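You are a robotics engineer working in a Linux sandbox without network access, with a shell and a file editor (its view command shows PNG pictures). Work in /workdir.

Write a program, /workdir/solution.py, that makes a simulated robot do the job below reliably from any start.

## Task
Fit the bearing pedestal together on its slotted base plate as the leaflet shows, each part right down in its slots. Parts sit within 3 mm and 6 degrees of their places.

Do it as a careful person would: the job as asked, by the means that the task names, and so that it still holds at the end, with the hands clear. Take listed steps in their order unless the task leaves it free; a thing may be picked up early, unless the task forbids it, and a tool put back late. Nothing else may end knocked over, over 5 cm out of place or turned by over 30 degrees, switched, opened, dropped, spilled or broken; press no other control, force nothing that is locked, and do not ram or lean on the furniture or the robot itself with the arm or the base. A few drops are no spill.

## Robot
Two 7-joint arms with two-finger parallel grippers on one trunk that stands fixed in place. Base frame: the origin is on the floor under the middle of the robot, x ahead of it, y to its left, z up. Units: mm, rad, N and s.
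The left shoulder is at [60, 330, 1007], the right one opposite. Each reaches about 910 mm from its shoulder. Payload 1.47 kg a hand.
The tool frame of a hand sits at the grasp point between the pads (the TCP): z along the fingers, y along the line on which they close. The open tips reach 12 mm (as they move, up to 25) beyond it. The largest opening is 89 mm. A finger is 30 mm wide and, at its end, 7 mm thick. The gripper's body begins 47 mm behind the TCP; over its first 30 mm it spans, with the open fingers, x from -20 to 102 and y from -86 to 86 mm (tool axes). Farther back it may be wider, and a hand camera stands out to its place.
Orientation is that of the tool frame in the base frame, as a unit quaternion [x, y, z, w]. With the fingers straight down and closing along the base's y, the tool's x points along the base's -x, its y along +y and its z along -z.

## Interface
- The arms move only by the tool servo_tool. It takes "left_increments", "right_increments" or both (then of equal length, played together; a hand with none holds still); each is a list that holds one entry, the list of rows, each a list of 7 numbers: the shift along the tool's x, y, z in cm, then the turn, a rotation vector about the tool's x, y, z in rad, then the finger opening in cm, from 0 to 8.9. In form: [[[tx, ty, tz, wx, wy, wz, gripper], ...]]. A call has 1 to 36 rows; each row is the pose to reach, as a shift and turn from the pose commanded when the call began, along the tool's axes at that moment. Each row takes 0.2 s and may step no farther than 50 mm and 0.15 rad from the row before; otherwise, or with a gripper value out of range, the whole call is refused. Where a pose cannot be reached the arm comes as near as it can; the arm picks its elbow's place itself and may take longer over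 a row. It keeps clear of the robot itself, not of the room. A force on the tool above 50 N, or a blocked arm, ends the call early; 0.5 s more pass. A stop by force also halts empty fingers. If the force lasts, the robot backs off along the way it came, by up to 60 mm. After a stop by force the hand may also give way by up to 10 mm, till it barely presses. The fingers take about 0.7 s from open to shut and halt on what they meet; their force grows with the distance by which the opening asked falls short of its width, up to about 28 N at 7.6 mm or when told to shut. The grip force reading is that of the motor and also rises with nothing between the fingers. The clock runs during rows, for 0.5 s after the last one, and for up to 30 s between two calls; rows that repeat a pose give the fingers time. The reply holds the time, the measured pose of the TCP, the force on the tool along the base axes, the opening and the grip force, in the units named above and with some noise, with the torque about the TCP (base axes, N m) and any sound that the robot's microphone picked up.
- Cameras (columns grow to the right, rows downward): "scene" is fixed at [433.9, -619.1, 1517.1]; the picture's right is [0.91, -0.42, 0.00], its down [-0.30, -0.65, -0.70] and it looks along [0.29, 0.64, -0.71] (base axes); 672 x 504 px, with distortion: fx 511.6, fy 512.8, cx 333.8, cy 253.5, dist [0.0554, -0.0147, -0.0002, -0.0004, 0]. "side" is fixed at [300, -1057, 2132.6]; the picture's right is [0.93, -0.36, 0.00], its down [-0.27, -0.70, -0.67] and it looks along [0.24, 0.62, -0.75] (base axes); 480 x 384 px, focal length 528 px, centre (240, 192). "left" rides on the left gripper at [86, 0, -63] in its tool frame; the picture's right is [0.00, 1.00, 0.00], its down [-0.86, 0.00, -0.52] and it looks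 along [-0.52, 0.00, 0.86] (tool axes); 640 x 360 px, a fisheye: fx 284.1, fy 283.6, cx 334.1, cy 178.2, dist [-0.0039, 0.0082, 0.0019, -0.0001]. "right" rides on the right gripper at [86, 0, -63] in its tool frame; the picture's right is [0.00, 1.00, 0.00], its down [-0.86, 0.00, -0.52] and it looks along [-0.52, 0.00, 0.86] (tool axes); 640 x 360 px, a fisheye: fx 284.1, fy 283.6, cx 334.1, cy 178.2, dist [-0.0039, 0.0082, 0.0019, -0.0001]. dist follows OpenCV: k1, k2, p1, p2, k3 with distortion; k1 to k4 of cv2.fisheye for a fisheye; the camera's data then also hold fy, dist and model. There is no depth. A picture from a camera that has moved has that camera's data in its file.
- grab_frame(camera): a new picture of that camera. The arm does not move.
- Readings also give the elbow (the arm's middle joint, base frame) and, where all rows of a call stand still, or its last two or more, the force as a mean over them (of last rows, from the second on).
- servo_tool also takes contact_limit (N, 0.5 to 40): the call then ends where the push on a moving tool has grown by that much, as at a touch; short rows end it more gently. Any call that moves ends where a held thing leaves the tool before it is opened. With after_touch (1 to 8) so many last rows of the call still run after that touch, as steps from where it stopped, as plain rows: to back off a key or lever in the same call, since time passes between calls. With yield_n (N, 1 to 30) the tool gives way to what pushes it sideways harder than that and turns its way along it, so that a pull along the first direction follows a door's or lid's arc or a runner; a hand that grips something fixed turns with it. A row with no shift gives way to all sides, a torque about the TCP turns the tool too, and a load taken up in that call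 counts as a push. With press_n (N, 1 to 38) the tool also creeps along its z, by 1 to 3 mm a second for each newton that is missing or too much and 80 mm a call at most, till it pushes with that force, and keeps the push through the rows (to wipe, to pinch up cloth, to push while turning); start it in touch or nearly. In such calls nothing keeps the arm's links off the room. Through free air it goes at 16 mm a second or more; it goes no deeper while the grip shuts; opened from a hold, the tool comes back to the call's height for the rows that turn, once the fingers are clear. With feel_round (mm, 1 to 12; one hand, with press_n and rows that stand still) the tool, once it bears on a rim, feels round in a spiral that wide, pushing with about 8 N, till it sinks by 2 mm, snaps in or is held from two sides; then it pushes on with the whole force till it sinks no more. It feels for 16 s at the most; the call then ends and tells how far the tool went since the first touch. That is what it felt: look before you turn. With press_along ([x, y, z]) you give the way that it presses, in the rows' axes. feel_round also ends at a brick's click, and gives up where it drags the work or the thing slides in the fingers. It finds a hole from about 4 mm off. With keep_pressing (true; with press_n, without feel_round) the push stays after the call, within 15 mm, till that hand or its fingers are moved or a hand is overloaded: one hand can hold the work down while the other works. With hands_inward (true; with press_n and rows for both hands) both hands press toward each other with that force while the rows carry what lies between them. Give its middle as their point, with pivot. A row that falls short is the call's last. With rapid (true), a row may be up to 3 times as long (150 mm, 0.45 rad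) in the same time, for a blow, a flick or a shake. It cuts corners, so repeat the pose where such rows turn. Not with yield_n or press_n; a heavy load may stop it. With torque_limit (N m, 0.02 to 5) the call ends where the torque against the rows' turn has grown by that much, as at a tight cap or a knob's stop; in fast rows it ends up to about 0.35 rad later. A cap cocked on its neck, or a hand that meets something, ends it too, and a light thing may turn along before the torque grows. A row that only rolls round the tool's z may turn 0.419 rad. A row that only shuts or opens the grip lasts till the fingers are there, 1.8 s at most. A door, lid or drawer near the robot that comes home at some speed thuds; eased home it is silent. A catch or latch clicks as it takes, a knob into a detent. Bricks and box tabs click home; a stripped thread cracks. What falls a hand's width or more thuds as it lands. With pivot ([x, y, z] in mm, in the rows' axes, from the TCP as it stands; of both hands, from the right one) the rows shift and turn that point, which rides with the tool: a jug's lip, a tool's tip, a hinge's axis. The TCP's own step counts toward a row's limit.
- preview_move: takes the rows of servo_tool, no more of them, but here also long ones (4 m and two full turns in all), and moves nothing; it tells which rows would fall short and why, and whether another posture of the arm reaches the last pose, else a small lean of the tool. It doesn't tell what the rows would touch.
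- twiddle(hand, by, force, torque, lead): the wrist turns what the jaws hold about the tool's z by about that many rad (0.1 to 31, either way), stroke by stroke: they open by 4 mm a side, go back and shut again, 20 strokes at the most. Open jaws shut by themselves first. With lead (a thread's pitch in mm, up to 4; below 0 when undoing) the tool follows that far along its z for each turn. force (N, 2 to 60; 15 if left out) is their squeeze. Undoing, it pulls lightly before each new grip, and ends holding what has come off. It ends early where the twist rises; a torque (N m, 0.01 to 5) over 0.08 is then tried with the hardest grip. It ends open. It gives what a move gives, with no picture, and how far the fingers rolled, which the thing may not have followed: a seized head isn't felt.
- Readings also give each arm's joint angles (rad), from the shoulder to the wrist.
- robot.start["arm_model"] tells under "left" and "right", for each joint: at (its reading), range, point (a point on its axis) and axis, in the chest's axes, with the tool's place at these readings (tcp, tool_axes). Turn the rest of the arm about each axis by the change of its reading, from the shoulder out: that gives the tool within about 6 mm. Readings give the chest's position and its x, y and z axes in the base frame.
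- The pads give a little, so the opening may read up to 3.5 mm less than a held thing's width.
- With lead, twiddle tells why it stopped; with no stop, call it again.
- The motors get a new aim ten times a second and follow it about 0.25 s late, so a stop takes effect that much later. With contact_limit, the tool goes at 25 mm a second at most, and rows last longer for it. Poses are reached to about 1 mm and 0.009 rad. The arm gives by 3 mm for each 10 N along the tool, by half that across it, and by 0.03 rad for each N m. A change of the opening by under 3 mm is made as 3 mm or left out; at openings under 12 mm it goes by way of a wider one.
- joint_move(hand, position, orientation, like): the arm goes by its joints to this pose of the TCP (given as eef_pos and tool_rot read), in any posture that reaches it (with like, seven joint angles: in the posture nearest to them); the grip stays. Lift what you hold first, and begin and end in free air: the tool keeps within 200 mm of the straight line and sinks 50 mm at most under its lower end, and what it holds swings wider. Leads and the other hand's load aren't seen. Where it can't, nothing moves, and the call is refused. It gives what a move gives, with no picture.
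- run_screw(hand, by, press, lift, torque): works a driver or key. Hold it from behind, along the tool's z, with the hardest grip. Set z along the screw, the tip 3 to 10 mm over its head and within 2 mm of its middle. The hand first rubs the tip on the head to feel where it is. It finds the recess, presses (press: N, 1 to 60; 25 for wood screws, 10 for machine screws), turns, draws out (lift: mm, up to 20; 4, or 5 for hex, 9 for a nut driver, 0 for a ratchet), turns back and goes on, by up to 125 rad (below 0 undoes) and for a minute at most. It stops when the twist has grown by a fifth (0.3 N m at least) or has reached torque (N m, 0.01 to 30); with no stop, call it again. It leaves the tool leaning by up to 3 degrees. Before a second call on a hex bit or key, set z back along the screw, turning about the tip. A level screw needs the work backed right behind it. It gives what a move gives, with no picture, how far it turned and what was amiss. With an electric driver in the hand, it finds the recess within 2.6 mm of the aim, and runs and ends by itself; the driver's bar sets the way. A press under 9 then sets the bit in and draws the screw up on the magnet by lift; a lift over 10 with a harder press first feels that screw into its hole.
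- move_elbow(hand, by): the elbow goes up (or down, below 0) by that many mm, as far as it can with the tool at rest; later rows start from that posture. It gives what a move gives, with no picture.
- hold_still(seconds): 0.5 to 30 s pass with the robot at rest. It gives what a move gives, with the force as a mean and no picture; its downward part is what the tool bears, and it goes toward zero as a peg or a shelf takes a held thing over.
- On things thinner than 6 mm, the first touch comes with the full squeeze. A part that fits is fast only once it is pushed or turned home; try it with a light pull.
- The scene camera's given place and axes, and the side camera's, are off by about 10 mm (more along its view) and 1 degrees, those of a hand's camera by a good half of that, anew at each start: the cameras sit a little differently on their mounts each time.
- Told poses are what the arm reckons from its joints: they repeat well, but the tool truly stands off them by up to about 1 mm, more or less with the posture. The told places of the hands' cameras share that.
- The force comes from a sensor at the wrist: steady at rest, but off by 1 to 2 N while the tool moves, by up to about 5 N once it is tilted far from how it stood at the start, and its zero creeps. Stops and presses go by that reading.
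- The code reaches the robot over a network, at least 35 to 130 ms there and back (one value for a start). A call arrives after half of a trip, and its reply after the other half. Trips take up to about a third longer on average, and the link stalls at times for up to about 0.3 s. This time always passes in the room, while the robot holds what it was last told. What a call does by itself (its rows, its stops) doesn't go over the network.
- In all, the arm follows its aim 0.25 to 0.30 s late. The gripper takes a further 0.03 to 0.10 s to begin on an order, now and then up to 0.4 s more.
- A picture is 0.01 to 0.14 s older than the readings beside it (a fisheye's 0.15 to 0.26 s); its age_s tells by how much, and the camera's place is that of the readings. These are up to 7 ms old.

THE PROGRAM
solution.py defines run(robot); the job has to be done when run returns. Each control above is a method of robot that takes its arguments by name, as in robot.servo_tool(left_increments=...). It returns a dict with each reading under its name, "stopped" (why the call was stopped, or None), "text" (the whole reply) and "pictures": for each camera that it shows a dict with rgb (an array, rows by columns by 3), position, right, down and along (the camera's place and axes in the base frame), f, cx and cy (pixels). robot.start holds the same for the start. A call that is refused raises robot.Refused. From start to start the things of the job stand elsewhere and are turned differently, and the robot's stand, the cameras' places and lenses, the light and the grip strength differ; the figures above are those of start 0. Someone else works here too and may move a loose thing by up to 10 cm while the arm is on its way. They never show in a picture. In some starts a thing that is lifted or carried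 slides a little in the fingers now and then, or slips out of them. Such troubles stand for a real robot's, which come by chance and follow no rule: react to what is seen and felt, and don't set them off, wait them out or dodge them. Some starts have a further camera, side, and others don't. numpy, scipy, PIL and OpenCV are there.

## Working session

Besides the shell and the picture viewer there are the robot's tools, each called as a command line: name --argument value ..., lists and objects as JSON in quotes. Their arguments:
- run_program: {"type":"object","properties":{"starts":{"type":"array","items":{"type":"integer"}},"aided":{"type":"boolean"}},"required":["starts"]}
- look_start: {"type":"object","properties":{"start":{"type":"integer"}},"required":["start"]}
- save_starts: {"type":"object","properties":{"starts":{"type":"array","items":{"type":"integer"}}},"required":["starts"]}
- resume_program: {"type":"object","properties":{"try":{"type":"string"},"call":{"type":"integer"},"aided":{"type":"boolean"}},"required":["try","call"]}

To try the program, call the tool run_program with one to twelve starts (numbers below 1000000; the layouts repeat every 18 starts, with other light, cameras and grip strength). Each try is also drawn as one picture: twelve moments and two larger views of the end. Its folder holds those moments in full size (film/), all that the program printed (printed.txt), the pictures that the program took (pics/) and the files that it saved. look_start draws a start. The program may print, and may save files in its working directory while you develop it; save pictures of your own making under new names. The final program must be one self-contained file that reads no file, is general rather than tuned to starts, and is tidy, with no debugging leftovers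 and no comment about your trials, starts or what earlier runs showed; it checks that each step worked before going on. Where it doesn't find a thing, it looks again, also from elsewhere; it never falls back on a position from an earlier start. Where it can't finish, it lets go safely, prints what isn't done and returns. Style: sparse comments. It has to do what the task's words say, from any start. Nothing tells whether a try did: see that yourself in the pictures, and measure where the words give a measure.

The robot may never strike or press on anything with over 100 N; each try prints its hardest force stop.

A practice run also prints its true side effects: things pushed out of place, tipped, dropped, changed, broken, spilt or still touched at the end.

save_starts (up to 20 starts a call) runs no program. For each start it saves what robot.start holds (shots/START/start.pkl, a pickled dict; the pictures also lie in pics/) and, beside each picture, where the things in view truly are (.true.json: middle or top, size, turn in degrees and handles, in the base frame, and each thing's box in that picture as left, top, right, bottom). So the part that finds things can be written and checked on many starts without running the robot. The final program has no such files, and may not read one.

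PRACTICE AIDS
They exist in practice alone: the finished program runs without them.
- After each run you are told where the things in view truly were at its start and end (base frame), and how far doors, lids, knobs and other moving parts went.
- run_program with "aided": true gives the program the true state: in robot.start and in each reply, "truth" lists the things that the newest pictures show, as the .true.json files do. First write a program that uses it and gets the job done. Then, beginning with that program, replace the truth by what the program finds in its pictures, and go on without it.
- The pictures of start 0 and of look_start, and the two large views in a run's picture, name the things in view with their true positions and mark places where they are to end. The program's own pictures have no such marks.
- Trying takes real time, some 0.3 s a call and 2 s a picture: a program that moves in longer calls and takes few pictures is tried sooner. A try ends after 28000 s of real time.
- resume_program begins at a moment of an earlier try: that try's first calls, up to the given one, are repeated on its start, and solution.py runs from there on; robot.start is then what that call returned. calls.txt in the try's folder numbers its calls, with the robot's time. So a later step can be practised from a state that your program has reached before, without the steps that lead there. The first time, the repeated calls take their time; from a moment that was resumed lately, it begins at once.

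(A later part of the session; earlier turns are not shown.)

```bash
cd /workdir; ls; wc -l src/*; cat mk.sh; cat dev/patch.py
```

```text
dev
dump.py
mk.sh
old
pics
runs
shots
solution.py
src
start0
   191 src/a_geom.py
   164 src/b_parts.py
   348 src/c_view.py
   223 src/d_scene.py
   252 src/e_hand.py
   304 src/f_plan.py
   522 src/g_job.py
  2004 total
#!/bin/sh
cd /workdir; cat src/a_geom.py src/b_parts.py src/c_view.py src/d_scene.py src/e_hand.py src/f_plan.py src/g_job.py $1 > solution.py; python -m pyflakes solution.py 2>/dev/null; python -c "import ast;ast.parse(open('solution.py').read())"; wc -l solution.py


# ---- development only
import pickle, time, traceback
np.set_printoptions(suppress=True, linewidth=200, precision=2)
_log = open('log.txt', 'w'); _n = [0]; _views = open('views.pkl', 'wb')
def _fmt(w):
    if isinstance(w, np.ndarray) and w.shape == (6,): return str(w * [1, 1, 1, 57.3, 57.3, 57.3])
    if isinstance(w, np.ndarray) and w.shape == (4, 4): return f"{w[:3,3].round(1)} yaw {np.degrees(heading(w)):.1f} up {np.degrees(w[2,:2]).round(1)}"
    return f'{w:.2f}' if isinstance(w, float) else str(w)
def _say(*w): print(f'[{_n[0]}]', *map(_fmt, w), file=_log, flush=True)
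Job.note = lambda s, *w: _say('   ', *w)
_call = Job.call
_t0 = time.time()
def call(s, c, **k):
    _n[0] += 1
    if time.time() - _t0 > 5400 or _n[0] > 1800: raise RuntimeError('dev guard')
    try: return _call(s, c, **k)
    finally:
        if s.reply['stopped'] and ('contact_limit' not in k and 'feel_round' not in k or 'touch' not in s.reply['stopped'] and 'sank' not in s.reply['stopped'] and 'as was asked' not in s.reply['stopped']) or 'eard' in s.reply['text'] or 'sound' in s.reply['text']: _say('  !!', c, s.reply['stopped'], [l for l in s.reply['text'].split('\n') if 'eard' in l or 'sound' in l])
Job.call = call
_look = Hand.look
def look(h):
    v = _look(h); _n[0] += 1; v.n = _n[0]
    pickle.dump((v.n, h.name, {**v.picture, 'rgb': None}, h.read('eef_pos'), h.opening, h.mount, [(t.at, t.holder and t.holder.name) for t in h.job.scene.things], [x.pose for x in h.job.hands], h.job.scene.outline, _truth[0]), _views); _views.flush()
    return v
Hand.look = look
def _wrap(cls, name, before=None, after=None):
    f = getattr(cls, name)
    def g(s, *a, **k):
        if before: _say(name, *before(s, *a, **k))
        try: r = f(s, *a, **k)
        except Trouble as e:
            if not hasattr(e, 'told'): e.told = 1; _say('TROUBLE', e)
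            raise
        if after and (w := after(s, r, *a, **k)) != (): _say(name, '->', *w)
        return r
    setattr(cls, name, g)
_wrap(Job, 'take_hold', lambda s, m: (m.hand.name, m.part.name, m.part.pose, 'grasp', m.grasp.pose[:3, 3], m.grasp.pose[:3, 2], m.grasp.width, m.grasp.cost, 'goal', m.goal), lambda s, r, m: (r, m.hand.opening, untwist(inv(m.hand.pose) @ m.part.pose @ m.grasp.pose), m.hand.read('wrist_force')))
_wrap(Job, 'seat', lambda s, h, p: (h.name, h.load.name, p))
_wrap(Job, 'hand_over', lambda s, m: (m.hand.name, m.grasp.pose[:3, 3], m.grasp.pose[:3, 2], m.grasp.width), lambda s, r, m: (m.hand.opening, m.hand.read('wrist_force')))
_wrap(Job, 'seek', lambda s, t, c: (t.name, len(c.views)), lambda s, r, t, c: (t.at, t.holder and t.holder.name))
_wrap(Scene, 'candidates', None, lambda s, r, t, c, h=None: [x for f in r[:4] for x in (' |', f.share, f.count, apply(f.pose, t.shape.middle).round())])
_wrap(Job, 'inspect'); _wrap(Job, 'account_for', None, lambda s, r, p, c: (p.name, r) if not r else ())
_wrap(Job, 'examine', lambda s, h: (h.name,))
_wrap(Planner, 'nudge', None, lambda s, r, p: (r[0].name, r[1].presses, r[1].tool, r[1].lead, r[2]) if r else (None,))
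_wrap(Job, 'look_closer', None, lambda s, r, p, T: (p.name, p.at))
_wrap(Job, 'park', lambda s, p, r=(): (p.name,))
_wrap(Job, 'drag', lambda s, h, d: (h.name, d, h.pose), lambda s, r, h, d: (h.pose,))
_wrap(Job, 'calibrate', None, lambda s, r, h, o: (h.name, r and len(r), untwist(inv(NOMINAL_MOUNT) @ h.mount)))
_wrap(Job, 'review', None, lambda s, r, v=None: [x for t in s.scene.things if t.holder is None for x in ('\n     ', t.name, t.at)])
_wrap(Job, 'advance')
_wrap(Job, 'take_stock')
_settle = Scene.settle; _near = [None]
def settle(s, t, p, V, span):
    f = _settle(s, t, p, V, span)
    if len(V) == 1 and V[0].n == _n[0] and t.at is not None and span: _say('    locate', t.name, f.share, f.count, untwist(inv(p) @ f.pose), _near[0].share, _near[0].count, '' if apart(_near[0].pose, f.pose) < 0.7 else f'DIFF {apart(_near[0].pose, f.pose):.1f}')
    _near[0] = f
    return f
Scene.settle = settle
_truth = [None]
class _Proxy:
    def __init__(s, r): s._r = r
    def __getattr__(s, n): return getattr(s._r, n)
    def grab_frame(s, **k):
        r = s._r.grab_frame(**k); _truth[0] = r.get('truth'); return r
_run = run
def run(robot):
    t0 = time.time()
    try: _run(_Proxy(robot))
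    except Exception: traceback.print_exc(); traceback.print_exc(file=_log)
    finally: _say('real', time.time() - t0, 'cpu', time.process_time(), 'MB', __import__('resource').getrusage(0).ru_maxrss >> 10)

def _resume(run_name, n):
    """for resume_program: the believed state at the last look up to call n"""
    global run
    def run(robot):
        job = Job(robot); f = open(f'/workdir/runs/{run_name}/views.pkl', 'rb'); recs = []
        while True:
            try: recs.append(pickle.load(f))
            except EOFError: break
        for r in recs: job.hands[r[1] == 'right'].mount = r[5]
        r = [r for r in recs if r[0] <= n][-1]; S = job.scene; S.outline = r[8]; _n[0] = n
        by = {t.name: t for t in S.things[:6]}
        for t, (at, holder) in zip(S.things, r[6]): t.at, t.holder = (at, by.get(holder)) if holder not in HANDS else (None, None)
        try:
            _hook(job)
            job.assemble()
        except Trouble as e: print('Not finished', e)
        except Exception: traceback.print_exc(); traceback.print_exc(file=_log)
        job.finish()
def _hook(job): job.review()
```

```bash
cd /workdir; cat src/g_job.py
```

```text
# ---------------------------------------------------------------- the job

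OVERVIEW = [((620, 400), 370, -22, 72), ((780, 300), 330, 0, 65), ((600, 60), 370, 10, 72), ((600, 250), 340, 180, 80)]
CLOSER = [((500, 520), 300, -70, 75), ((760, 480), 280, -10, 55), ((780, 130), 280, 20, 55), ((520, 130), 300, -70, 75)]


class Job:
    def __init__(self, robot):
        self.robot, self.reply, self.scene = robot, robot.start, Scene()
        self.hands = [Hand(self, name) for name in HANDS]
        self.planner = Planner(self.scene, self.hands)
        self.active = None
        self.slid = {}

    def call(self, control, **arguments):
        try:
            self.reply = getattr(self.robot, control)(**arguments)
        except self.robot.Refused as refusal:
            raise Refusal(f"{control} was refused: {refusal}") from None
        for hand in self.hands:
            part = hand.load
            if part and hand.opening < 0.45 * hand.grasp.width:
                part.put(None)
                for each in self.hands:
                    each.aim = each.pose
                raise Trouble(f"a {part.name} slipped out of the fingers")
        return self.reply["stopped"]

    def make_way(self, hand):
        if self.active is not hand:
            self.active = hand.other
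            self.active.retire()
            self.active = hand

    def note(self, *words):
        pass

    # ------------------------------------------------------------ seeing

    def pictures(self, hand, places):
        views = []
        for (x, y), distance, azimuth, elevation in places if hand.load is None else ():
            target = np.array([x, y * hand.side, self.scene.table + 10])
            hand.travel(viewpoint(target, distance, np.radians(azimuth * hand.side), elevation), 89)
            views.append(hand.look())
        return views

    def go_round(self, centre, directions=((-120, 80), (-40, 55), (40, 55), (120, 80)), hand=None):
        """Views of this point from about these directions: azimuths from the arm's own, and elevations."""
        hand = hand or min((h for h in self.hands if not h.load), key=lambda h: np.linalg.norm(h.chain.points[0] - centre))
        bearing = np.arctan2(*(centre - hand.chain.points[0])[1::-1])
        options = list(itertools.product((0, 20, -20, 40, -40), (0, 10, -10, 20, -20), (250, 290)))
        views = []
        for azimuth, elevation in directions:
            poses = np.array([viewpoint(centre, d, bearing + np.radians(azimuth + a), elevation + e) for a, e, d in options])
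            skins = np.array([apply(pose, gripper(89)[0][::10]) for pose in poses])
            cost = hand.chain.solve(poses)[1] + np.abs(options) @ [0.01, 0.03, 0.005]
            cost[(skins[..., 0].max(1) > centre[0] + 150) | (skins[..., 2].min(1) < CLEAR + 15)] = np.inf
            if np.isfinite(cost.min()):
                hand.travel(poses[cost.argmin()], 89)
                views.append(hand.look())
        return views

    def calibrate(self, hand, overview):
        """Finds how the hand's camera is mounted, from views of the base plate from all sides; returns these."""
        def spot(view, pose, span):
            start = search(BASE, pose, [view], [span, span, 0.6 * span, 0, 0, span / 500], cell=3)[0]
            return fit(BASE, start, [view], [20, 20, 20, 0.05, 0.05, 0.05], reaches=(7, 4, 2.5, 1.5))

        def misses(z):
            rows = [untwist(inv(base @ twist(z[6:])) @ v.pose @ twist(z[:6]) @ inv(v.pose) @ f.pose)
                    * 250 / np.linalg.norm((v.pose - base)[:3, 3]) for v, f in sightings]
            return np.r_[np.ravel(rows * np.repeat([1, 150], 3)), z[:6] * np.repeat([0.02, 10], 3), 0.3 * z[8]]

        hand.mount, fits = NOMINAL_MOUNT, []
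        for view in overview:
            chart = Chart([view], self.scene.table)
            guesses = chart.match(BASE.prisms[0].loops, 8, chart.level(8)[Chart.STEEL], np.radians(np.arange(0, 180, 2.5)), 2)
            fits += [spot(view, pose, 20) for pose in guesses]
        rough = max(fits, key=lambda f: f.merit, default=Fit(None))
        if rough.share < 0.45:
            return None
        base = flat(*rough.pose[:2, 3], self.scene.table + 8, heading(rough.pose))
        views = self.go_round(base[:3, 3], ((-135, 85), (-45, 45), (45, 50), (135, 80)), hand)
        for span in (30, 6):
            sightings = [(view, f) for view in overview + views if (f := spot(view, base, span)).share > 0.45]
            if sum(view in views for view, _ in sightings) < 3:
                return None
            result = least_squares(misses, np.zeros(12), loss="cauchy")
            hand.mount, base = hand.mount @ twist(result.x[:6]), base @ twist(result.x[6:])
        return views if np.percentile(np.abs(result.fun), 80) < 0.8 else None

    def survey(self):
        views = []
        for hand in self.hands:
            for places in (OVERVIEW, OVERVIEW, CLOSER):
                overview = self.pictures(hand, places)
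                around_base = self.calibrate(hand, overview)
                if around_base:
                    views += overview + around_base
                    break
            else:
                raise Trouble("the base plate was not found")
        self.scene.outline = Chart(views, self.scene.table).outline()
        self.review(views)

    def further_views(self):
        """More and more views, for as long as something is missing."""
        yield []
        for holder in (self.scene.base, None, self.scene.large, self.scene.small):
            if holder is None:
                yield [v for hand in self.hands[::-1] for v in self.pictures(hand, CLOSER)]
            elif holder.at is not None:
                yield self.go_round(holder.at[:3, 3])

    def review(self, views=None):
        """Looks over the whole table, and finds what is not where it was."""
        scene = self.scene
        views = views or [v for hand in self.hands for v in self.pictures(hand, OVERVIEW)]
        free = [t for t in scene.known() if t.holder is None and not (t.kind and t.kind.racked)]
        for thing in free:
            seen = scene.settle(thing, thing.at, scene.best_views(views, thing.at, 3), 6)
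            if seen.count > 50:
                thing.put(seen.pose if seen.share > thing.least_share else None)
        for more in self.further_views():
            views += more
            chart = Chart(views, scene.table)
            for thing in scene.things:
                if thing.at is None:
                    self.seek(thing, chart)
            missing = [t for t in scene.things if t.at is None and t not in (scene.rest, scene.leaflet)]
            standing = [t for t in scene.known() if t.kind and t.holder not in self.hands and (t.holder or t.kind.racked)]
            missing = missing or [part for part in standing if not self.account_for(part, chart)]
            if not missing:
                return
        raise Trouble(f"a {missing[0].name} was not found")

    def account_for(self, part, chart):
        """Whether the part is where it was, or else is found elsewhere."""
        at, holder = part.at, part.holder
        if not self.scene.confirm(part, self.scene.best_views(chart.views, (holder or part).pose, 4)):
            part.put(None)
            self.seek(part, chart)
        found = part.at is not None
        if not found:
            part.at, part.holder = at, holder
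        return found

    def seek(self, thing, chart):
        """Finds the thing on the chart, with a closer look where that leaves a doubt."""
        scene, looked = self.scene, []
        for seen in scene.candidates(thing, chart):
            centre = apply(seen.pose, thing.shape.middle)
            if thing.kind is None:
                if seen.share > 0.45 and seen.count > 50:
                    return scene.adopt(thing, seen.pose)
            elif seen.sure and not thing.kind.racked:
                return scene.adopt(thing, seen.pose)
            elif len(looked) < 2 and all(np.linalg.norm(centre - other) > 50 for other in looked):
                looked.append(centre)
                if self.look_closer(thing, seen.pose):
                    return

    def look_closer(self, part, pose):
        """Looks for the part at about this pose from all sides; tells whether it is there."""
        scene, views = self.scene, self.go_round(apply(pose, part.shape.middle))
        for thing in scene.known():
            if thing in (scene.base, scene.large, scene.small) and np.linalg.norm((thing.pose - pose)[:3, 3]) < 220:
                seen = scene.settle(thing, thing.pose, views, 4)
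                if seen.share > 0.55 and seen.count > 200:
                    thing.put(seen.pose)
        fits = scene.candidates(part, Chart(views, scene.table), pose)
        if fits and fits[0].share > part.least_share and fits[0].count > 40:
            scene.adopt(part, fits[0].pose)
        return part.at is not None

    def locate(self, thing, view, span=6):
        fits = []
        for reach, rise in ((0, 0), (span, 0), (span + 4, 2)):
            fits.append(self.scene.settle(thing, shifted(thing.pose, rise * Z), [view], reach))
            seen = max(fits, key=lambda f: f.share - 0.02 * min(5, apart(f.pose, thing.pose)))
            hidden = thing is self.scene.base and seen.count < 250
            if reach and seen.share > thing.least_share + (-0.12 if hidden else 0.03) and seen.count > 30:
                return thing.put(seen.pose)
        raise Trouble(f"the {thing.name} is not where it was")

    def check_load(self, hand, *views):
        """Measures how the part sits in the fingers; tells whether it has slid in them."""
        part = hand.load
        held, others = Group([(part.shape, part.at)]), [*self.scene.around(part), (fingers(hand.grasp.width), hand.pose)]
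        edge_on = all(view.sees_edge_on(part.shape, part.pose) for view in views)
        slack = EDGE_ON_SLACK if edge_on else [1, 0.5, 1, 0.01, 0.02, 0.005]
        seen, slid = fit(held, hand.pose, views, slack, others), Fit(hand.pose)
        if not edge_on and seen.share < 0.72:
            down = -9 * unit(hand.pose[2, :3] * [1, 0, 1]) @ hand.pose[:3, :3].T
            start = search(held, shifted(hand.pose, down), views, [15, 0, 18, 0, 0.45, 0], others, 1.8)[0]
            slid = fit(held, start, views, slack, others)
        self.note("held", seen.share, seen.count, untwist(inv(hand.pose) @ seen.pose), slid.share, slid.count, untwist(inv(hand.pose) @ slid.pose))
        seen = slid if slid.beats(seen) else seen
        if seen.share > 0.5:
            part.put(seen.pose @ part.at, hand)
        return seen.share > 0.5 and apart(seen.pose, hand.pose) > 2

    # ------------------------------------------------------------ handling

    def close_on(self, move):
        """From HOVER away, brings the fingers round the part and shuts them."""
        hand, grasp = move.hand, move.grasp
        tool = move.part.pose @ grasp.pose
        hand.slide(shifted(tool, (HOVER - 4) * unit((hand.aim - tool)[:3, 3])))
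        hand.push(tool, 5, step=6)
        if apart(hand.aim, tool) < 3:
            hand.grip(0)
            if abs(hand.opening - grasp.width + 0.7) < 2.5:
                return
            hand.grip(grasp.opening)
        self.planner.failures[id(grasp)] += 1
        hand.slide(shifted(tool, HOVER * unit((backed(tool, 1) - tool)[:3, 3]) if move.part.holder not in self.hands else -HOVER * tool[:3, 2]))
        raise Trouble(f"the fingers did not get a {move.part.name}")

    def take_hold(self, move):
        """Shuts the fingers on the part; tells whether it did, or found the part elsewhere than planned."""
        hand, part = move.hand, move.part
        planned = part.pose @ move.grasp.pose
        hand.travel(backed(planned, HOVER), move.grasp.opening)
        view = hand.look()
        self.locate(part.holder or part, view)
        if part.holder and not self.scene.confirm(part, [view]):
            raise Trouble(f"a {part.name} is not where it was")
        if apart(planned, part.pose @ move.grasp.pose) > 6:
            return False
        self.close_on(move)
        return True

    def attach(self, move):
        off = untwist(inv(move.hand.pose) @ move.part.pose @ move.grasp.pose) * [1, 0, 1, 0, 1, 0]
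        move.part.at, move.part.holder, move.hand.grasp = twist(off) @ inv(move.grasp.pose), move.hand, move.grasp

    @contextlib.contextmanager
    def together(self, giver, grasp):
        """Holds the load out over the table, with the other hand HOVER away from this grasp and looking at it."""
        taker, meeting = giver.other, self.planner.meeting(giver, giver.hold, grasp)
        if meeting is None:
            raise Trouble(f"the hands can't meet with a {giver.load.name}")
        poses = {giver: meeting @ giver.hold.pose, taker: meeting @ grasp.pose @ frame(-HOVER * Z)}
        self.make_way(giver)
        self.active = None
        for hand, pose in poses.items():
            pose = shifted(pose, APART * hand.side * Y)
            hand.jump(pose, hand.chain.solve(pose)[0][0])
        try:
            giver.slide(poses[giver])
            taker.slide(poses[taker], opening=grasp.opening)
            yield self.check_load(giver, giver.look(), taker.look())
        finally:
            for hand in poses:
                hand.slide(shifted(hand.aim, APART * hand.side * Y))

    def examine(self, hand):
        """Shows the face of the plate in this hand to the other one; tells whether it has slid."""
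        look = viewpoint(hand.load.shape.middle - 10 * Z, 190, QUARTER, -10) @ frame(HOVER * Z)
        with self.together(hand, Grasp(look, 89, 89, 0)) as slid:
            return slid

    def hand_over(self, move):
        giver = move.hand.other
        with self.together(giver, move.grasp):
            self.close_on(move)
            self.attach(move)
            giver.grip(giver.grasp.opening)
            giver.slide(giver.aim @ frame(-HOVER * Z), step=15)
            self.check_load(move.hand, giver.look(), move.hand.look())

    def fetch(self, moves):
        """Brings the part into the hand of the last move; tells whether it did."""
        hand, part = moves[0].hand, moves[0].part
        if part.holder is not hand:
            if not self.take_hold(moves[0]):
                return False
            self.attach(moves[0])
            hand.slide(shifted(hand.aim, 14 * Z), step=4)
            hand.rise()
        for move in moves[1:]:
            self.hand_over(move)
        return True

    def let_go(self, hand, pose, holder=None):
        hand.load.put(pose, holder)
        hand.grip(hand.grasp.opening)
        hand.slide(shifted(hand.aim, 12 * Z), shifted(hand.aim, HOVER * Z), step=12)

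    def seat(self, hand, place):
        """Puts the part that the hand holds down into its slots."""
        part, kind, base = hand.load, hand.load.kind, self.scene.base

        def tool(rise, aside=0):
            return levelled(base.pose @ place) @ frame((aside, 0, rise)) @ inv(part.at)

        def height():
            return (inv(base.pose @ place) @ part.pose)[2, 3]

        def line_up(pose):
            for _ in range(3):
                planned = pose()
                hand.travel(planned)
                view = hand.look()
                self.check_load(hand, view)
                self.locate(base, view)
                if apart(planned, pose()) < 4:
                    return
                if np.isinf(self.planner.effort(hand, part, base.pose @ place, hand.hold)):
                    break
            raise Trouble(f"a {part.name} can't be lined up with its place")

        line_up(lambda: hand.raised(tool(0, kind.aside), CLEAR))
        for _ in range(2):
            line_up(lambda: tool(kind.entry + 20, kind.aside))
            hand.slide(tool(kind.entry + 18), step=2)
            for _ in range(4):
                hand.slide(shifted(hand.aim, -(height() + 2) * Z), step=2, contact_limit=3)
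                touch = height()
                self.note("touch", (inv(base.pose @ place) @ part.pose)[:3, 3], hand.read("wrist_force"))
                if touch < 3.5:
                    break
                hand.feel()
                self.note("felt", (inv(base.pose @ place) @ part.pose)[:3, 3], self.reply["stopped"])
                if not 2 < height() < touch - 1.5:
                    break
            borne = hand.push(shifted(hand.aim, -(height() + 12) * Z), 6)
            self.note("pressed", borne, (inv(base.pose @ place) @ part.pose)[:3, 3], hand.read("wrist_force"))
            home = -3.5 < height() < 3
            if borne and (height() < 24 and hand.caught() if kind.racked else home):
                self.let_go(hand, base.pose @ place, base)
                view = hand.look()
                self.locate(base, view)
                if not home or not self.scene.confirm(part, [view]):
                    self.inspect()
                return
            hand.slide(shifted(hand.aim, (kind.entry + 20 - height()) * Z), step=4)
        raise Trouble(f"a {part.name} does not go into its place")

    def park(self, part, reserved=()):
        """Sets the part down on a free spot of the table, within easy reach."""
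        spots, costs = self.planner.spots(part, [(BASE, self.scene.base.pose), *reserved])
        moves = spots and self.planner.route([part], spots, part.kind.all_grasps, costs)
        if not moves:
            if part.holder is None:
                return self.nudge(part)
            self.put_down(part.holder)
            raise Trouble(f"a {part.name} had to be put down as it was held")
        if self.fetch(moves):
            hand, goal = moves[-1].hand, moves[-1].goal
            hand.travel(shifted(goal, 25 * Z) @ inv(part.at))
            self.check_load(hand, hand.look())
            hand.slide(shifted(goal, 22 * Z) @ inv(part.at))
            hand.push(shifted(hand.aim, -32 * Z), 2)
            self.note("parked", (part.pose - goal)[:3, 3])
            if part.pose[2, 3] - goal[2, 3] > 15:
                raise Trouble(f"a {part.name} did not come down on the table")
            self.let_go(hand, shifted(goal, (part.pose - goal)[:3, 3] * [1, 1, 0]))

    def nudge(self, part):
        """Slides a part that can't be gripped where it lies, with the shut fingers on it or behind it."""
        way = self.planner.nudge(part)
        if way is None:
            raise Trouble(f"there is no way to get at a {part.name}")
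        hand, nudge, stroke = way
        hand.travel(shifted(nudge.tool, 30 * Z), 0)
        met = hand.push(shifted(nudge.tool, -10 * nudge.presses * Z), 2)
        if nudge.presses and met:
            path = [shifted(hand.aim, stroke * s) for s in np.linspace(0, 1, 26)]
            hand.follow([hand.aim] * 8 + path + path[-1:], press_n=13, press_along=(-hand.aim[2, :3]).tolist())
        elif not nudge.presses:
            hand.slide(shifted(hand.aim, stroke), step=2, contact_limit=6)
        moved = (hand.aim - nudge.tool)[:3, 3] * [1, 1, 0] - nudge.lead * unit(stroke)
        self.note("nudged", met, moved, (hand.pose - nudge.tool)[:3, 3], hand.read("wrist_force"))
        hand.slide(shifted(hand.aim, 12 * Z - 2 * unit(stroke)), shifted(hand.aim, HOVER * Z), step=12)
        pose, part.at = shifted(part.pose, moved), None
        if not self.look_closer(part, pose):
            raise Trouble(f"a {part.name} is not where it was slid")

    def drag(self, holder, shift):
        """Slides a board or the base plate over the table by a part that stands in it."""
        moves = [self.planner.choose([part], [shifted(part.pose, shift)], DRAGGING, carrier=holder)
                 for part in self.scene.parts(holder) if part.kind.racked]
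        moves = sorted(filter(None, moves), key=lambda m: (m.part.kind is not WEBS, np.linalg.norm(m.part.at[:2, 3])))
        if not moves:
            raise Trouble(f"there is no way to slide the {holder.name}")
        move, hand = moves[0], moves[0].hand
        if self.take_hold(move):
            before, held = holder.pose, inv(hand.pose) @ holder.pose
            goal = shifted(hand.pose, shift)
            hand.slide(shifted(hand.aim, -4 * Z))
            for _ in range(2):
                hand.slide(shifted(hand.aim, (goal - hand.pose)[:3, 3] * [1, 1, 0]), step=4, contact_limit=25)
            self.note("dragged", hand.read("wrist_force"), hand.read("moment"), (hand.pose - hand.aim)[:3, 3])
            hand.slide(frame(hand.pose[:3, 3], hand.aim[:3, :3]))
            hand.push(shifted(hand.aim, -12 * Z), 6)
            holder.put(levelled(shifted(hand.pose @ held, (before - hand.pose @ held)[2, 3] * Z)))
            self.slid[holder] = self.slid.get(holder, 0) + (holder.pose - before)[:3, 3]
            hand.grip(move.grasp.opening)
            hand.slide(shifted(hand.aim, 12 * Z), shifted(hand.aim, HOVER * Z), step=12)
            self.locate(holder, hand.look(), 12)

    # ------------------------------------------------------------ the order of the work

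    def prepare(self):
        """Does one thing that has to be done before the next part goes in; tells whether there was any."""
        scene, planner = self.scene, self.planner
        slides = {holder: planner.shift(holder) for holder in (scene.large, scene.small, scene.base)}
        for board in (scene.large, scene.small):
            way_back = -self.slid.get(board, np.zeros(3))
            if np.linalg.norm(way_back) > 30 and planner.room(board, way_back[None])[0] > 5:
                slides[board] = way_back, 0.0
        slides = {holder: slide for holder, slide in slides.items() if slide[0].any()}
        reserved = [area for holder, (shift, _) in slides.items() for area in planner.swept(holder, shift)]
        if any(nudge for _, nudge in slides.values()):
            reserved += planner.swept(scene.rest, sum(nudge * unit(shift) for shift, nudge in slides.values()))
        racked = [(t.shape, t.pose) for t in scene.things if t.holder in (scene.large, scene.small)]
        vacancy = scene.vacancy([(BASE, scene.base.pose), *racked, *reserved])
        for part in sorted(scene.loose(), key=lambda t: t is scene.top):
            if vacancy(apply(part.pose, part.shape.points)[:, :2]).min() < 10:
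                self.park(part, reserved)
                return True
        for holder, (shift, nudge) in slides.items():
            if scene.parts(holder):
                self.drag(holder, shift)
                if nudge:
                    self.review()
                return True
        return False

    def advance(self, kind):
        """Does the next thing toward fitting a part of this kind."""
        scene, planner = self.scene, self.planner
        held = [hand.load for hand in self.hands if hand.load]
        if held and held[0].kind is not kind:
            return self.park(held[0])
        parts = held or scene.fallen(kind)
        if not parts and self.prepare():
            return
        parts = parts or scene.waiting(kind)
        goals = [scene.base.pose @ place @ turn for place in scene.open_places(kind) for turn in kind.turns]
        moves = planner.route(parts, goals, kind.grasps, passing=kind.racked)
        if not moves:
            if parts[0].holder in (scene.large, scene.small):
                raise Trouble(f"there is no way to bring a {kind.name} to its place")
            return self.park(parts[0])
        place = inv(scene.base.pose) @ moves[-1].goal
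        if self.fetch(moves):
            self.seat(moves[-1].hand, place)

    def inspect(self):
        """Looks at the pedestal from several sides."""
        scene = self.scene
        views = self.go_round(scene.base.pose[:3, 3] + 30 * Z, ((-135, 65), (-50, 45), (50, 45), (135, 65)))
        scene.base.put(scene.settle(scene.base, scene.base.pose, views, 6).pose)
        for part in scene.parts(scene.base):
            self.note("inspect", part.name, np.array([agreement(part.shape, shifted(part.pose, z * Z), views, scene.around(part)).share for z in (0, 3, 6)]))
            proud = scene.proud(part, views)
            if proud is not None or not scene.confirm(part, views):
                part.put(proud)
                raise Trouble(f"a {part.name} does not stand in its place")

    def undone(self):
        return [kind for kind in KINDS if self.scene.open_places(kind)]

    def take_stock(self):
        """After a trouble: a plate in hand may have slid, or else things on the table may have moved."""
        holding = [hand for hand in self.hands if hand.load and hand.grasp.width < 10]
        if not any(map(self.examine, holding)):
            self.review()

    def assemble(self):
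        spent, doubt = collections.Counter(), False
        while True:
            fitted, trouble = len(self.scene.parts(self.scene.base)), None
            try:
                if doubt:
                    self.take_stock()
                if not self.undone():
                    return self.inspect()
                self.advance(self.undone()[0])
            except Trouble as caught:
                trouble = caught
            doubt = trouble is not None
            spent[fitted] += 1 + doubt
            if spent[fitted] > 30:
                raise trouble or Trouble("the work makes no headway")
            if doubt:
                print(f"{trouble}; looking again")

    def put_down(self, hand):
        """Lays the hand's load, as it is held, on the freest part of the table within its reach."""
        scene, places = self.scene, GRID[::8, ::8].reshape(-1, 2)
        room = np.minimum(scene.vacancy(scene.around(hand.load))(places), scene.on_table(places))
        room[np.linalg.norm(places - hand.chain.points[0, :2], axis=1) > 600] = 0
        hand.travel(hand.raised(frame((*places[room.argmax()], 0), hand.aim[:3, :3]), scene.table + 20))
        hand.push(shifted(hand.aim, -30 * Z), 2)
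        self.let_go(hand, None)

    def finish(self):
        for hand in self.hands:
            if hand.load:
                self.put_down(hand)
        for hand in self.hands:
            hand.retire()


def run(robot):
    job = Job(robot)
    try:
        job.survey()
        job.assemble()
    except Trouble as trouble:
        print(f"Not finished: {trouble}. Still to fit: {', '.join(kind.name for kind in job.undone()) or 'nothing'}.")
    try:
        job.finish()
    except Trouble as trouble:
        print(f"The hands are not clear: {trouble}.")
```

```bash
cd /workdir; cat src/a_geom.py src/b_parts.py
```

```text
import collections
import contextlib
import functools
import itertools

import cv2
import numpy as np
from scipy import ndimage
from scipy.optimize import least_squares
from scipy.spatial import cKDTree
from scipy.spatial.transform import Rotation

X, Y, Z = np.eye(3)
HANDS = ("left", "right")


# ---------------------------------------------------------------- frames

def rot(axis, angle):
    return Rotation.from_rotvec(np.asarray(axis, float) * angle).as_matrix()


def frame(p=(0, 0, 0), R=np.eye(3)):
    T = np.eye(4)
    T[:3, :3], T[:3, 3] = R, p
    return T


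def flat(x, y, z, yaw=0.0):
    return frame((x, y, z), rot(Z, yaw))


def inv(T):
    return frame(-T[:3, :3].T @ T[:3, 3], T[:3, :3].T)


def apply(T, points):
    return points @ T[:3, :3].T + T[:3, 3]


def shifted(T, d):
    return frame(T[:3, 3] + d, T[:3, :3])


def twist(v):
    return frame(v[:3], Rotation.from_rotvec(v[3:]).as_matrix())


def untwist(T):
    return np.r_[T[:3, 3], Rotation.from_matrix(T[:3, :3]).as_rotvec()]


def heading(T):
    return np.arctan2(T[1, 0], T[0, 0])


def unit(v):
    return v / (np.linalg.norm(v, axis=-1, keepdims=True) + 1e-12)


def square(R):
    u, _, vt = np.linalg.svd(R)
    return u @ vt


def levelled(T):
    return flat(*T[:3, 3], heading(T))


def apart(A, B, arm=60.0):
    """How far two poses differ, with a turn counted at this arm's length."""
    way = untwist(inv(A) @ B)
    return np.hypot(np.linalg.norm(way[:3]), arm * np.linalg.norm(way[3:]))


def pointing(azimuth, lean=0.0):
    """Fingers down with the camera behind them as seen along the azimuth, then leaned that way."""
    return rot(Z, azimuth) @ rot(Y, -lean) @ np.diag([-1.0, 1.0, -1.0])


# ---------------------------------------------------------------- shapes

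def rect(x, y, dx, dy):
    return np.array([x, y]) + np.array([(-1, -1), (1, -1), (1, 1), (-1, 1)]) * [dx / 2, dy / 2]


def arc(x, y, r, n=24, start=0.0, end=None):
    a = np.linspace(start, 2 * np.pi if end is None else end, n, endpoint=end is not None)
    return np.c_[x + r * np.cos(a), y + r * np.sin(a)]


def mirrored(half):
    return np.array(list(half) + [(-x, y) for x, y in reversed(half)], float)


def moved_edges(rows, T):
    return np.c_[apply(T, rows[:, :3]), (rows[:, 3:12].reshape(-1, 3, 3) @ T[:3, :3].T).reshape(-1, 9), rows[:, 12]]


UPRIGHT = frame(R=rot(X, np.pi / 2))


class Prism:
    """An outline with holes, drawn out along its z from low to high; place sets it in its shape."""

    def __init__(self, outline, low, high, holes=(), place=np.eye(4)):
        self.low, self.high, self.place = low, high, place
        self.loops = []
        for i, loop in enumerate([outline, *holes]):
            loop = np.asarray(loop, float)
            turning = cv2.contourArea(loop.astype(np.float32), True)
            self.loops.append(loop if (turning > 0) == (i == 0) else loop[::-1])
        self.corner = self.loops[0].min(0) - 30
        size = np.ceil((self.loops[0].max(0) + 30 - self.corner) * 4).astype(int)
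        solid = np.zeros(size[::-1], np.uint8)
        cv2.fillPoly(solid, [np.round((k - self.corner) * 64).astype(np.int32) for k in self.loops], 1, shift=4)
        outside = cv2.distanceTransform(1 - solid, cv2.DIST_L2, 5)
        inside = cv2.distanceTransform(solid, cv2.DIST_L2, 5)
        self.field = (outside - inside + solid) / 4
        self.box = np.r_[self.loops[0].min(0), low], np.r_[self.loops[0].max(0), high]

    def distance(self, p):
        size = np.array(self.field.shape[::-1]) - 1
        cell = (p[..., :2] - self.corner) * 4
        kept = np.clip(cell, 0, size)
        i = (kept + 0.5).astype(int)
        across = self.field[i[..., 1], i[..., 0]] + np.abs(cell - kept).max(-1) / 4
        along = np.maximum(self.low - p[..., 2], p[..., 2] - self.high)
        return np.where((across > 0) & (along > 0), np.hypot(across, along), np.maximum(across, along))

    def hides(self, p, eye):
        d = eye - p
        d[np.abs(d) < 1e-6] = 1e-6
        a, b = (self.box[0] - p) / d, (self.box[1] - p) / d
        enter, leave = np.maximum(np.minimum(a, b).max(1), 0), np.minimum(np.maximum(a, b).min(1), 1)
        hit = leave > enter
        if hit.any():
            t = enter[hit, None] + (leave - enter)[hit, None] * np.linspace(0.01, 0.99, 20) ** 2
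            hit[hit] = (self.distance(p[hit, None] + t[..., None] * d[hit, None]) < -0.05).any(1)
        return hit

    def faces(self):
        xy = np.argwhere(self.field[::20, ::20] < 0)[:, ::-1] * 5 + self.corner
        return apply(self.place, np.array([(x, y, z) for x, y in xy for z in (self.low, self.high)]))

    def edges(self, step):
        """Rows of point, tangent, the two face normals and whether it only shows as an outline."""
        rows = []
        for loop in self.loops:
            ends = np.roll(loop, -1, 0)
            tangents = np.c_[unit(ends - loop), np.zeros(len(loop))]
            normals = np.cross(tangents, Z)
            for a, b, t, n, before in zip(loop, ends, tangents, normals, np.roll(normals, 1, 0)):
                count = max(1, int(np.linalg.norm(b - a) / step + 0.4))
                for s in (np.arange(count) + 0.5) / count:
                    rows.append([*(a + s * (b - a)), self.high, *t, *Z, *n, 0])
                    rows.append([*(a + s * (b - a)), self.low, *t, *-Z, *n, 0])
                count = max(1, int((self.high - self.low) / step + 0.4))
                for s in (np.arange(count) + 0.5) / count:
                    rows.append([*a, self.low + s * (self.high - self.low), *Z, *n, *before, n @ before > 0.9])
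        return moved_edges(np.array(rows, float), self.place)


class Shape:
    def __init__(self, *prisms, step=3.0):
        self.prisms = prisms
        self.edges = np.vstack([p.edges(step) for p in prisms])
        self.points = self.edges[:, :3]
        self.middle, self.half = (self.points.max(0) + self.points.min(0)) / 2, np.ptp(self.points, axis=0) / 2

    def skin(self):
        return np.vstack([self.points, *(p.faces() for p in self.prisms)])

    def distance(self, points):
        return np.min([p.distance(apply(inv(p.place), points)) for p in self.prisms], 0)

    def hides(self, points, eye):
        return np.any([p.hides(apply(inv(p.place), points), apply(inv(p.place), eye)) for p in self.prisms], 0)


class Group:
    """Shapes that stand at fixed places in one frame."""

    def __init__(self, members):
        self.members = members
        self.edges = np.vstack([moved_edges(shape.edges, at) for shape, at in members])
        self.points = self.edges[:, :3]

    def hides(self, points, eye):
        return np.any([shape.hides(apply(inv(at), points), apply(inv(at), eye)) for shape, at in self.members], 0)


# ---------------------------------------------------------------- the parts, their boards and the gripper

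def plate(outline, holes=()):
    return Shape(Prism(outline, -2.5, 2.5, holes, UPRIGHT), step=2.5)


def tab(x, length):
    return [(x - length / 2, 0), (x - length / 2, -7), (x + length / 2, -7), (x + length / 2, 0)]


def fourfold(make):
    return [make(a, b) for a in (1, -1) for b in (1, -1)]


BASE = Shape(Prism(rect(0, 0, 260, 160), -8, 0, [
    rect(116, 0, 5.6, 24.6), rect(-116, 0, 5.6, 24.6),
    *fourfold(lambda a, b: rect(47 * a, 19 * b, 24.6, 5.6)),
    *fourfold(lambda a, b: rect(24 * a, 40 * b, 5.6, 18.6)),
    *fourfold(lambda a, b: rect(70 * a, 46 * b, 5.6, 18.6)),
    *fourfold(lambda a, b: arc(108 * a, 58 * b, 6.6, 16))]), step=4)
WEB = plate(mirrored([*tab(47, 24), (90, 0), (90, 60), (72.9, 60), (72.9, 29.7), (67.1, 29.7), (67.1, 60),
                      (56, 60), (56, 67), (38, 67), (38, 60)]))
RIB = plate(mirrored([(16.1, 0), (16.1, 30.3), (21.9, 30.3), (21.9, 0), *tab(46, 18), (65, 0), (65, 14), (29, 60)]))
GUSSET = plate([(-18, 0), *tab(0, 18), (25, 0), (25, 12), (-8, 50), (-18, 50)])
LUG = plate([(-22, 0), *tab(0, 24), (22, 0), *arc(0, 30, 22, 17, 0, np.pi)], [arc(0, 31, 8.5, 16)])
TOP = Shape(Prism(rect(0, 0, 156, 58), -8, 0, [
    arc(47, 0, 8.4, 20), arc(-47, 0, 8.4, 20), *fourfold(lambda a, b: rect(47 * a, 19 * b, 18.8, 5.8))]))
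BOSS = Shape(Prism(arc(0, 0, 13), 0, 18, [arc(0, 0, 5, 16)]), Prism(arc(0, 0, 8, 16), -5.6, 0),
             Prism(arc(0, 0, 6.6, 12), -7, -5.6))
LARGE_BOARD = Shape(Prism(rect(0, 0, 230, 170), -18, 0, [arc(30, -52, 8.5, 16), arc(85, -52, 8.5, 16)]), step=5)
SMALL_BOARD = Shape(Prism(rect(0, 0, 230, 150), -18, 0), step=5)
REST = Shape(Prism(rect(66, 0, 16, 70), -16, 0), Prism(rect(-66, 0, 16, 70), -16, 0), Prism(rect(0, 0, 116, 16), -16, -7))
REST_OUTLINE = mirrored([(58, -8), (58, -35), (74, -35), (74, 35), (58, 35), (58, 8)])
LEAFLET = Shape(Prism([(0, 0), (130, 0), (130, 265)], -210, 210, place=UPRIGHT), step=12)

NOMINAL_MOUNT = frame((86.1, 0, -63.4), rot(Y, -0.5437) @ rot(Z, np.pi / 2))


def tip_depth(opening):
    return np.interp(opening, [0, 12, 26, 40, 58, 70, 89], [23.6, 24.3, 24.4, 23.3, 20.6, 17.6, 11.6])


def finger_boxes(opening):
    tip, inner = tip_depth(opening), opening / 2
    right = [((-15, inner, tip - 39), (15, inner + 7, tip)),
             ((-8, inner + 7, tip - 39), (8, inner + 14, tip - 9)),
             ((-14, inner + 1, tip - 52), (14, inner + 22, tip - 39)),
             ((-13, inner - 5, -47), (13, inner + 46, tip - 52))]
    flip = np.array([1, -1, 1])
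    boxes = [(np.array(a, float), np.array(b, float)) for a, b in right]
    boxes += [(a * flip, b * flip) for a, b in boxes]
    return [(np.minimum(a, b), np.maximum(a, b)) for a, b in boxes]


@functools.cache
def fingers(opening):
    return Shape(*(Prism(rect(*(low + high)[:2] / 2, *(high - low)[:2]), low[2], high[2]) for low, high in finger_boxes(opening)))


@functools.cache
def gripper(opening):
    """Points on the gripper's skin, and the room that each should keep."""
    body = [((-22, -52, -77), (32, 52, -47)), ((-38, -52, -170), (38, 52, -77)), ((-57, -30, -120), (-30, 30, -82)),
            ((32, -22, -110), (73, 22, -72)), ((73, -22, -98), (110, 22, -62)), ((-50, -50, -300), (50, 50, -170))]
    boxes = [(box, 5, 0.6) for box in finger_boxes(opening)] + [(box, 15, 7.0) for box in body]
    points, margins = [], []
    for (low, high), step, margin in boxes:
        axes = [np.linspace(a, b, int(np.ceil((b - a) / step)) + 1) for a, b in zip(low, high)]
        grid = np.stack(np.meshgrid(*axes, indexing="ij"), -1).reshape(-1, 3)
        points.append(grid[((grid == low) | (grid == high)).any(1)])
        margins.append(np.full(len(points[-1]), margin))
    return np.vstack(points), np.concatenate(margins)


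# A grasp's pose is that of the tool in the frame of the part.
Grasp = collections.namedtuple("Grasp", "pose width opening cost")


def grasp_at(tip, R, width, opening, cost):
    return Grasp(frame(tip - tip_depth(width) * R[:, 2], R), width, opening, cost)


def from_above(lows, offsets, leans, width, opening, yaws=(0, 180)):
    """Grasps by the height of the fingers' lowest corner, an offset, a lean in the pads' plane and a turn."""
    grasps = []
    leans = np.radians(sorted({sign * lean for lean in leans for sign in (1, -1)}))
    for low, x, lean, yaw in itertools.product(lows, offsets, leans, np.radians(yaws)):
        cos = np.cos(lean)
        upright, lying = 15 * (cos - np.cos(2 * lean)), 10.5 - 15 * abs(cos)
        for ahead in [upright] * int(cos > 0.4) + [lying] * int(cos < 0.8):
            tip = rot(Z, yaw) @ [np.sign(lean) * ahead, 0, low + 15 * abs(np.sin(lean))] + x * X
            cost = 0.6 * lows.index(low) + abs(x) / 12 + 3 * abs(lean) + (ahead != upright)
            grasps.append(grasp_at(tip, pointing(yaw, lean), width, opening, cost))
    return grasps


def from_all_sides(prism):
    """Grasps of a plate, however it lies: by its faces, and across its edges."""
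    solid = np.argwhere(prism.field < 0)[::40, ::-1] / 4 + prism.corner
    centre, loop = solid.mean(0), prism.loops[0]
    sides = np.roll(loop, -1, 0) - loop
    rim = np.vstack([np.linspace(a, a + side, 2 + int(np.linalg.norm(side))) for a, side in zip(loop, sides)])
    middle, thickness = np.r_[centre, (prism.low + prism.high) / 2], prism.high - prism.low
    normals = {round(np.degrees(np.arctan2(y, x)) + turn) % 360 for x, y in sides if np.hypot(x, y) > 20 for turn in (90, 270)}
    grasps = {}

    def add(tip, R, width, opening, cost):
        grasps.setdefault((*tip.round(), *R.round(2).flat, opening), grasp_at(tip, R, width, opening, cost))

    for angle, offset in itertools.product(np.radians(sorted({*range(0, 360, 15), *normals})), (0, 8, -8, 16, -16, 28, -28, 50, -50)):
        along, across = rot(Z, angle)[:, :2].T
        side, ahead = ((rim - centre) @ np.c_[across[:2], along[:2]]).T
        strip = np.abs(side - offset) < 15
        if np.sum(np.abs(side - offset) < 5) < 2:
            continue
        near, far = ahead[strip].min(), ahead[strip].max()
        for depth, flip in itertools.product((28, 16), (1, -1)):
            tip = middle + offset * across + (near + depth) * along
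            if prism.distance(tip - 7 * along) < -1.5:
                cost = 2 + abs(offset) / 15 + (28 - depth) / 10 + max(0, -near - depth) / 40
                add(tip, np.c_[flip * np.cross(Z, along), flip * Z, along], thickness, thickness + 11, cost)
        one, other = side[strip & (ahead < near + 0.4)], side[strip & (ahead > far - 0.4)]
        first, last = max(one.min(), other.min()), min(one.max(), other.max())
        widths = [np.ptp(ahead[np.abs(side - offset) < half]) for half in (12, 18)]
        if far - near > 78 or last - first < -2 or max(np.ptp(one), np.ptp(other)) < 7 or np.ptp(widths) > 0.5 or abs(offset) > 30:
            continue
        contact, width = (first + last) / 2, round(far - near)
        for face, lean, short, play in itertools.product((1, -1), np.radians(range(-80, 81, 20)), (-5, 0.9, 2.2), (8, 4)):
            R = rot(along, lean) @ np.c_[face * np.cross(Z, along), along, -face * Z]
            corner = -15 * np.sign(R[2, 0] * face) * R[:, 0] if lean else np.zeros(3)
            tip = middle + (contact if lean else offset) * across + (near + far) / 2 * along - corner
            cost = 4 + abs(contact) / 15 + min(2, 4 * abs(lean)) * (short > 0) + max(0, short) + max(0, 12 - last + first) / 12 - play / 4
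            add(tip + face * (short - thickness / 2) * Z, R, width, width + play, cost)
    return [g._replace(pose=prism.place @ g.pose) for g in grasps.values()]


class Kind:
    """One step of the leaflet: a sort of part, its places on the base plate, and the ways to hold it."""

    def __init__(self, name, shape, places, grasps, turns=2, entry=7, aside=0):
        self.name, self.shape, self.places, self.grasps, self.entry, self.aside = name, shape, places, grasps, entry, aside
        self.turns = [flat(0, 0, 0, 2 * np.pi * i / turns) for i in range(turns)]
        self.plain = min(grasps, key=lambda g: g.cost).pose
        self.racked = shape not in (TOP, BOSS)

    def all_grasps(self):
        return self.grasps + (from_all_sides(self.shape.prisms[0]) if self.shape is not BOSS else [])


QUARTER = np.pi / 2
WEBS = Kind("web", WEB, [flat(0, y, 0) for y in (19, -19)], from_above([30], [0, 12, -12, 24, -24], [0, 10, 20, 30], 5, 24))
GUSSETS = Kind("gusset", GUSSET, fourfold(lambda a, b: flat(24 * a, 40 * b, 0, b * QUARTER)),
               from_above([14, 22], [2, 6], [0, 10, 20], 5, 20), turns=1, aside=3)
RIBS = Kind("rib", RIB, [flat(x, 0, 0, QUARTER) for x in (70, -70)],
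            from_above([36, 46], [0], [0, 5], 5, 22) + from_above([18], [40, -40], [0, 15], 5, 20), entry=60)
LUGS = Kind("lug", LUG, [flat(x, 0, 0, QUARTER) for x in (116, -116)], from_above([22, 32], [0], [0, 10, 20, 30], 5, 18))
TOPS = Kind("top plate", TOP, [flat(0, 0, 68)], from_above([-6.6, -5, -3.6, -2.6], [0, 12, -12, 24, -24], [0, 10, 20], 58, 66))
BOSSES = Kind("boss", BOSS, [flat(x, 0, 68) for x in (47, -47)],
              from_above([4, 2], [0], range(0, 136, 15), 26, 40, range(0, 360, 15)), turns=12)
KINDS = [WEBS, GUSSETS, RIBS, LUGS, TOPS, BOSSES]
DRAGGING = from_above([12, 22, 32], [0], [0, 10, 20], 5, 18)
```

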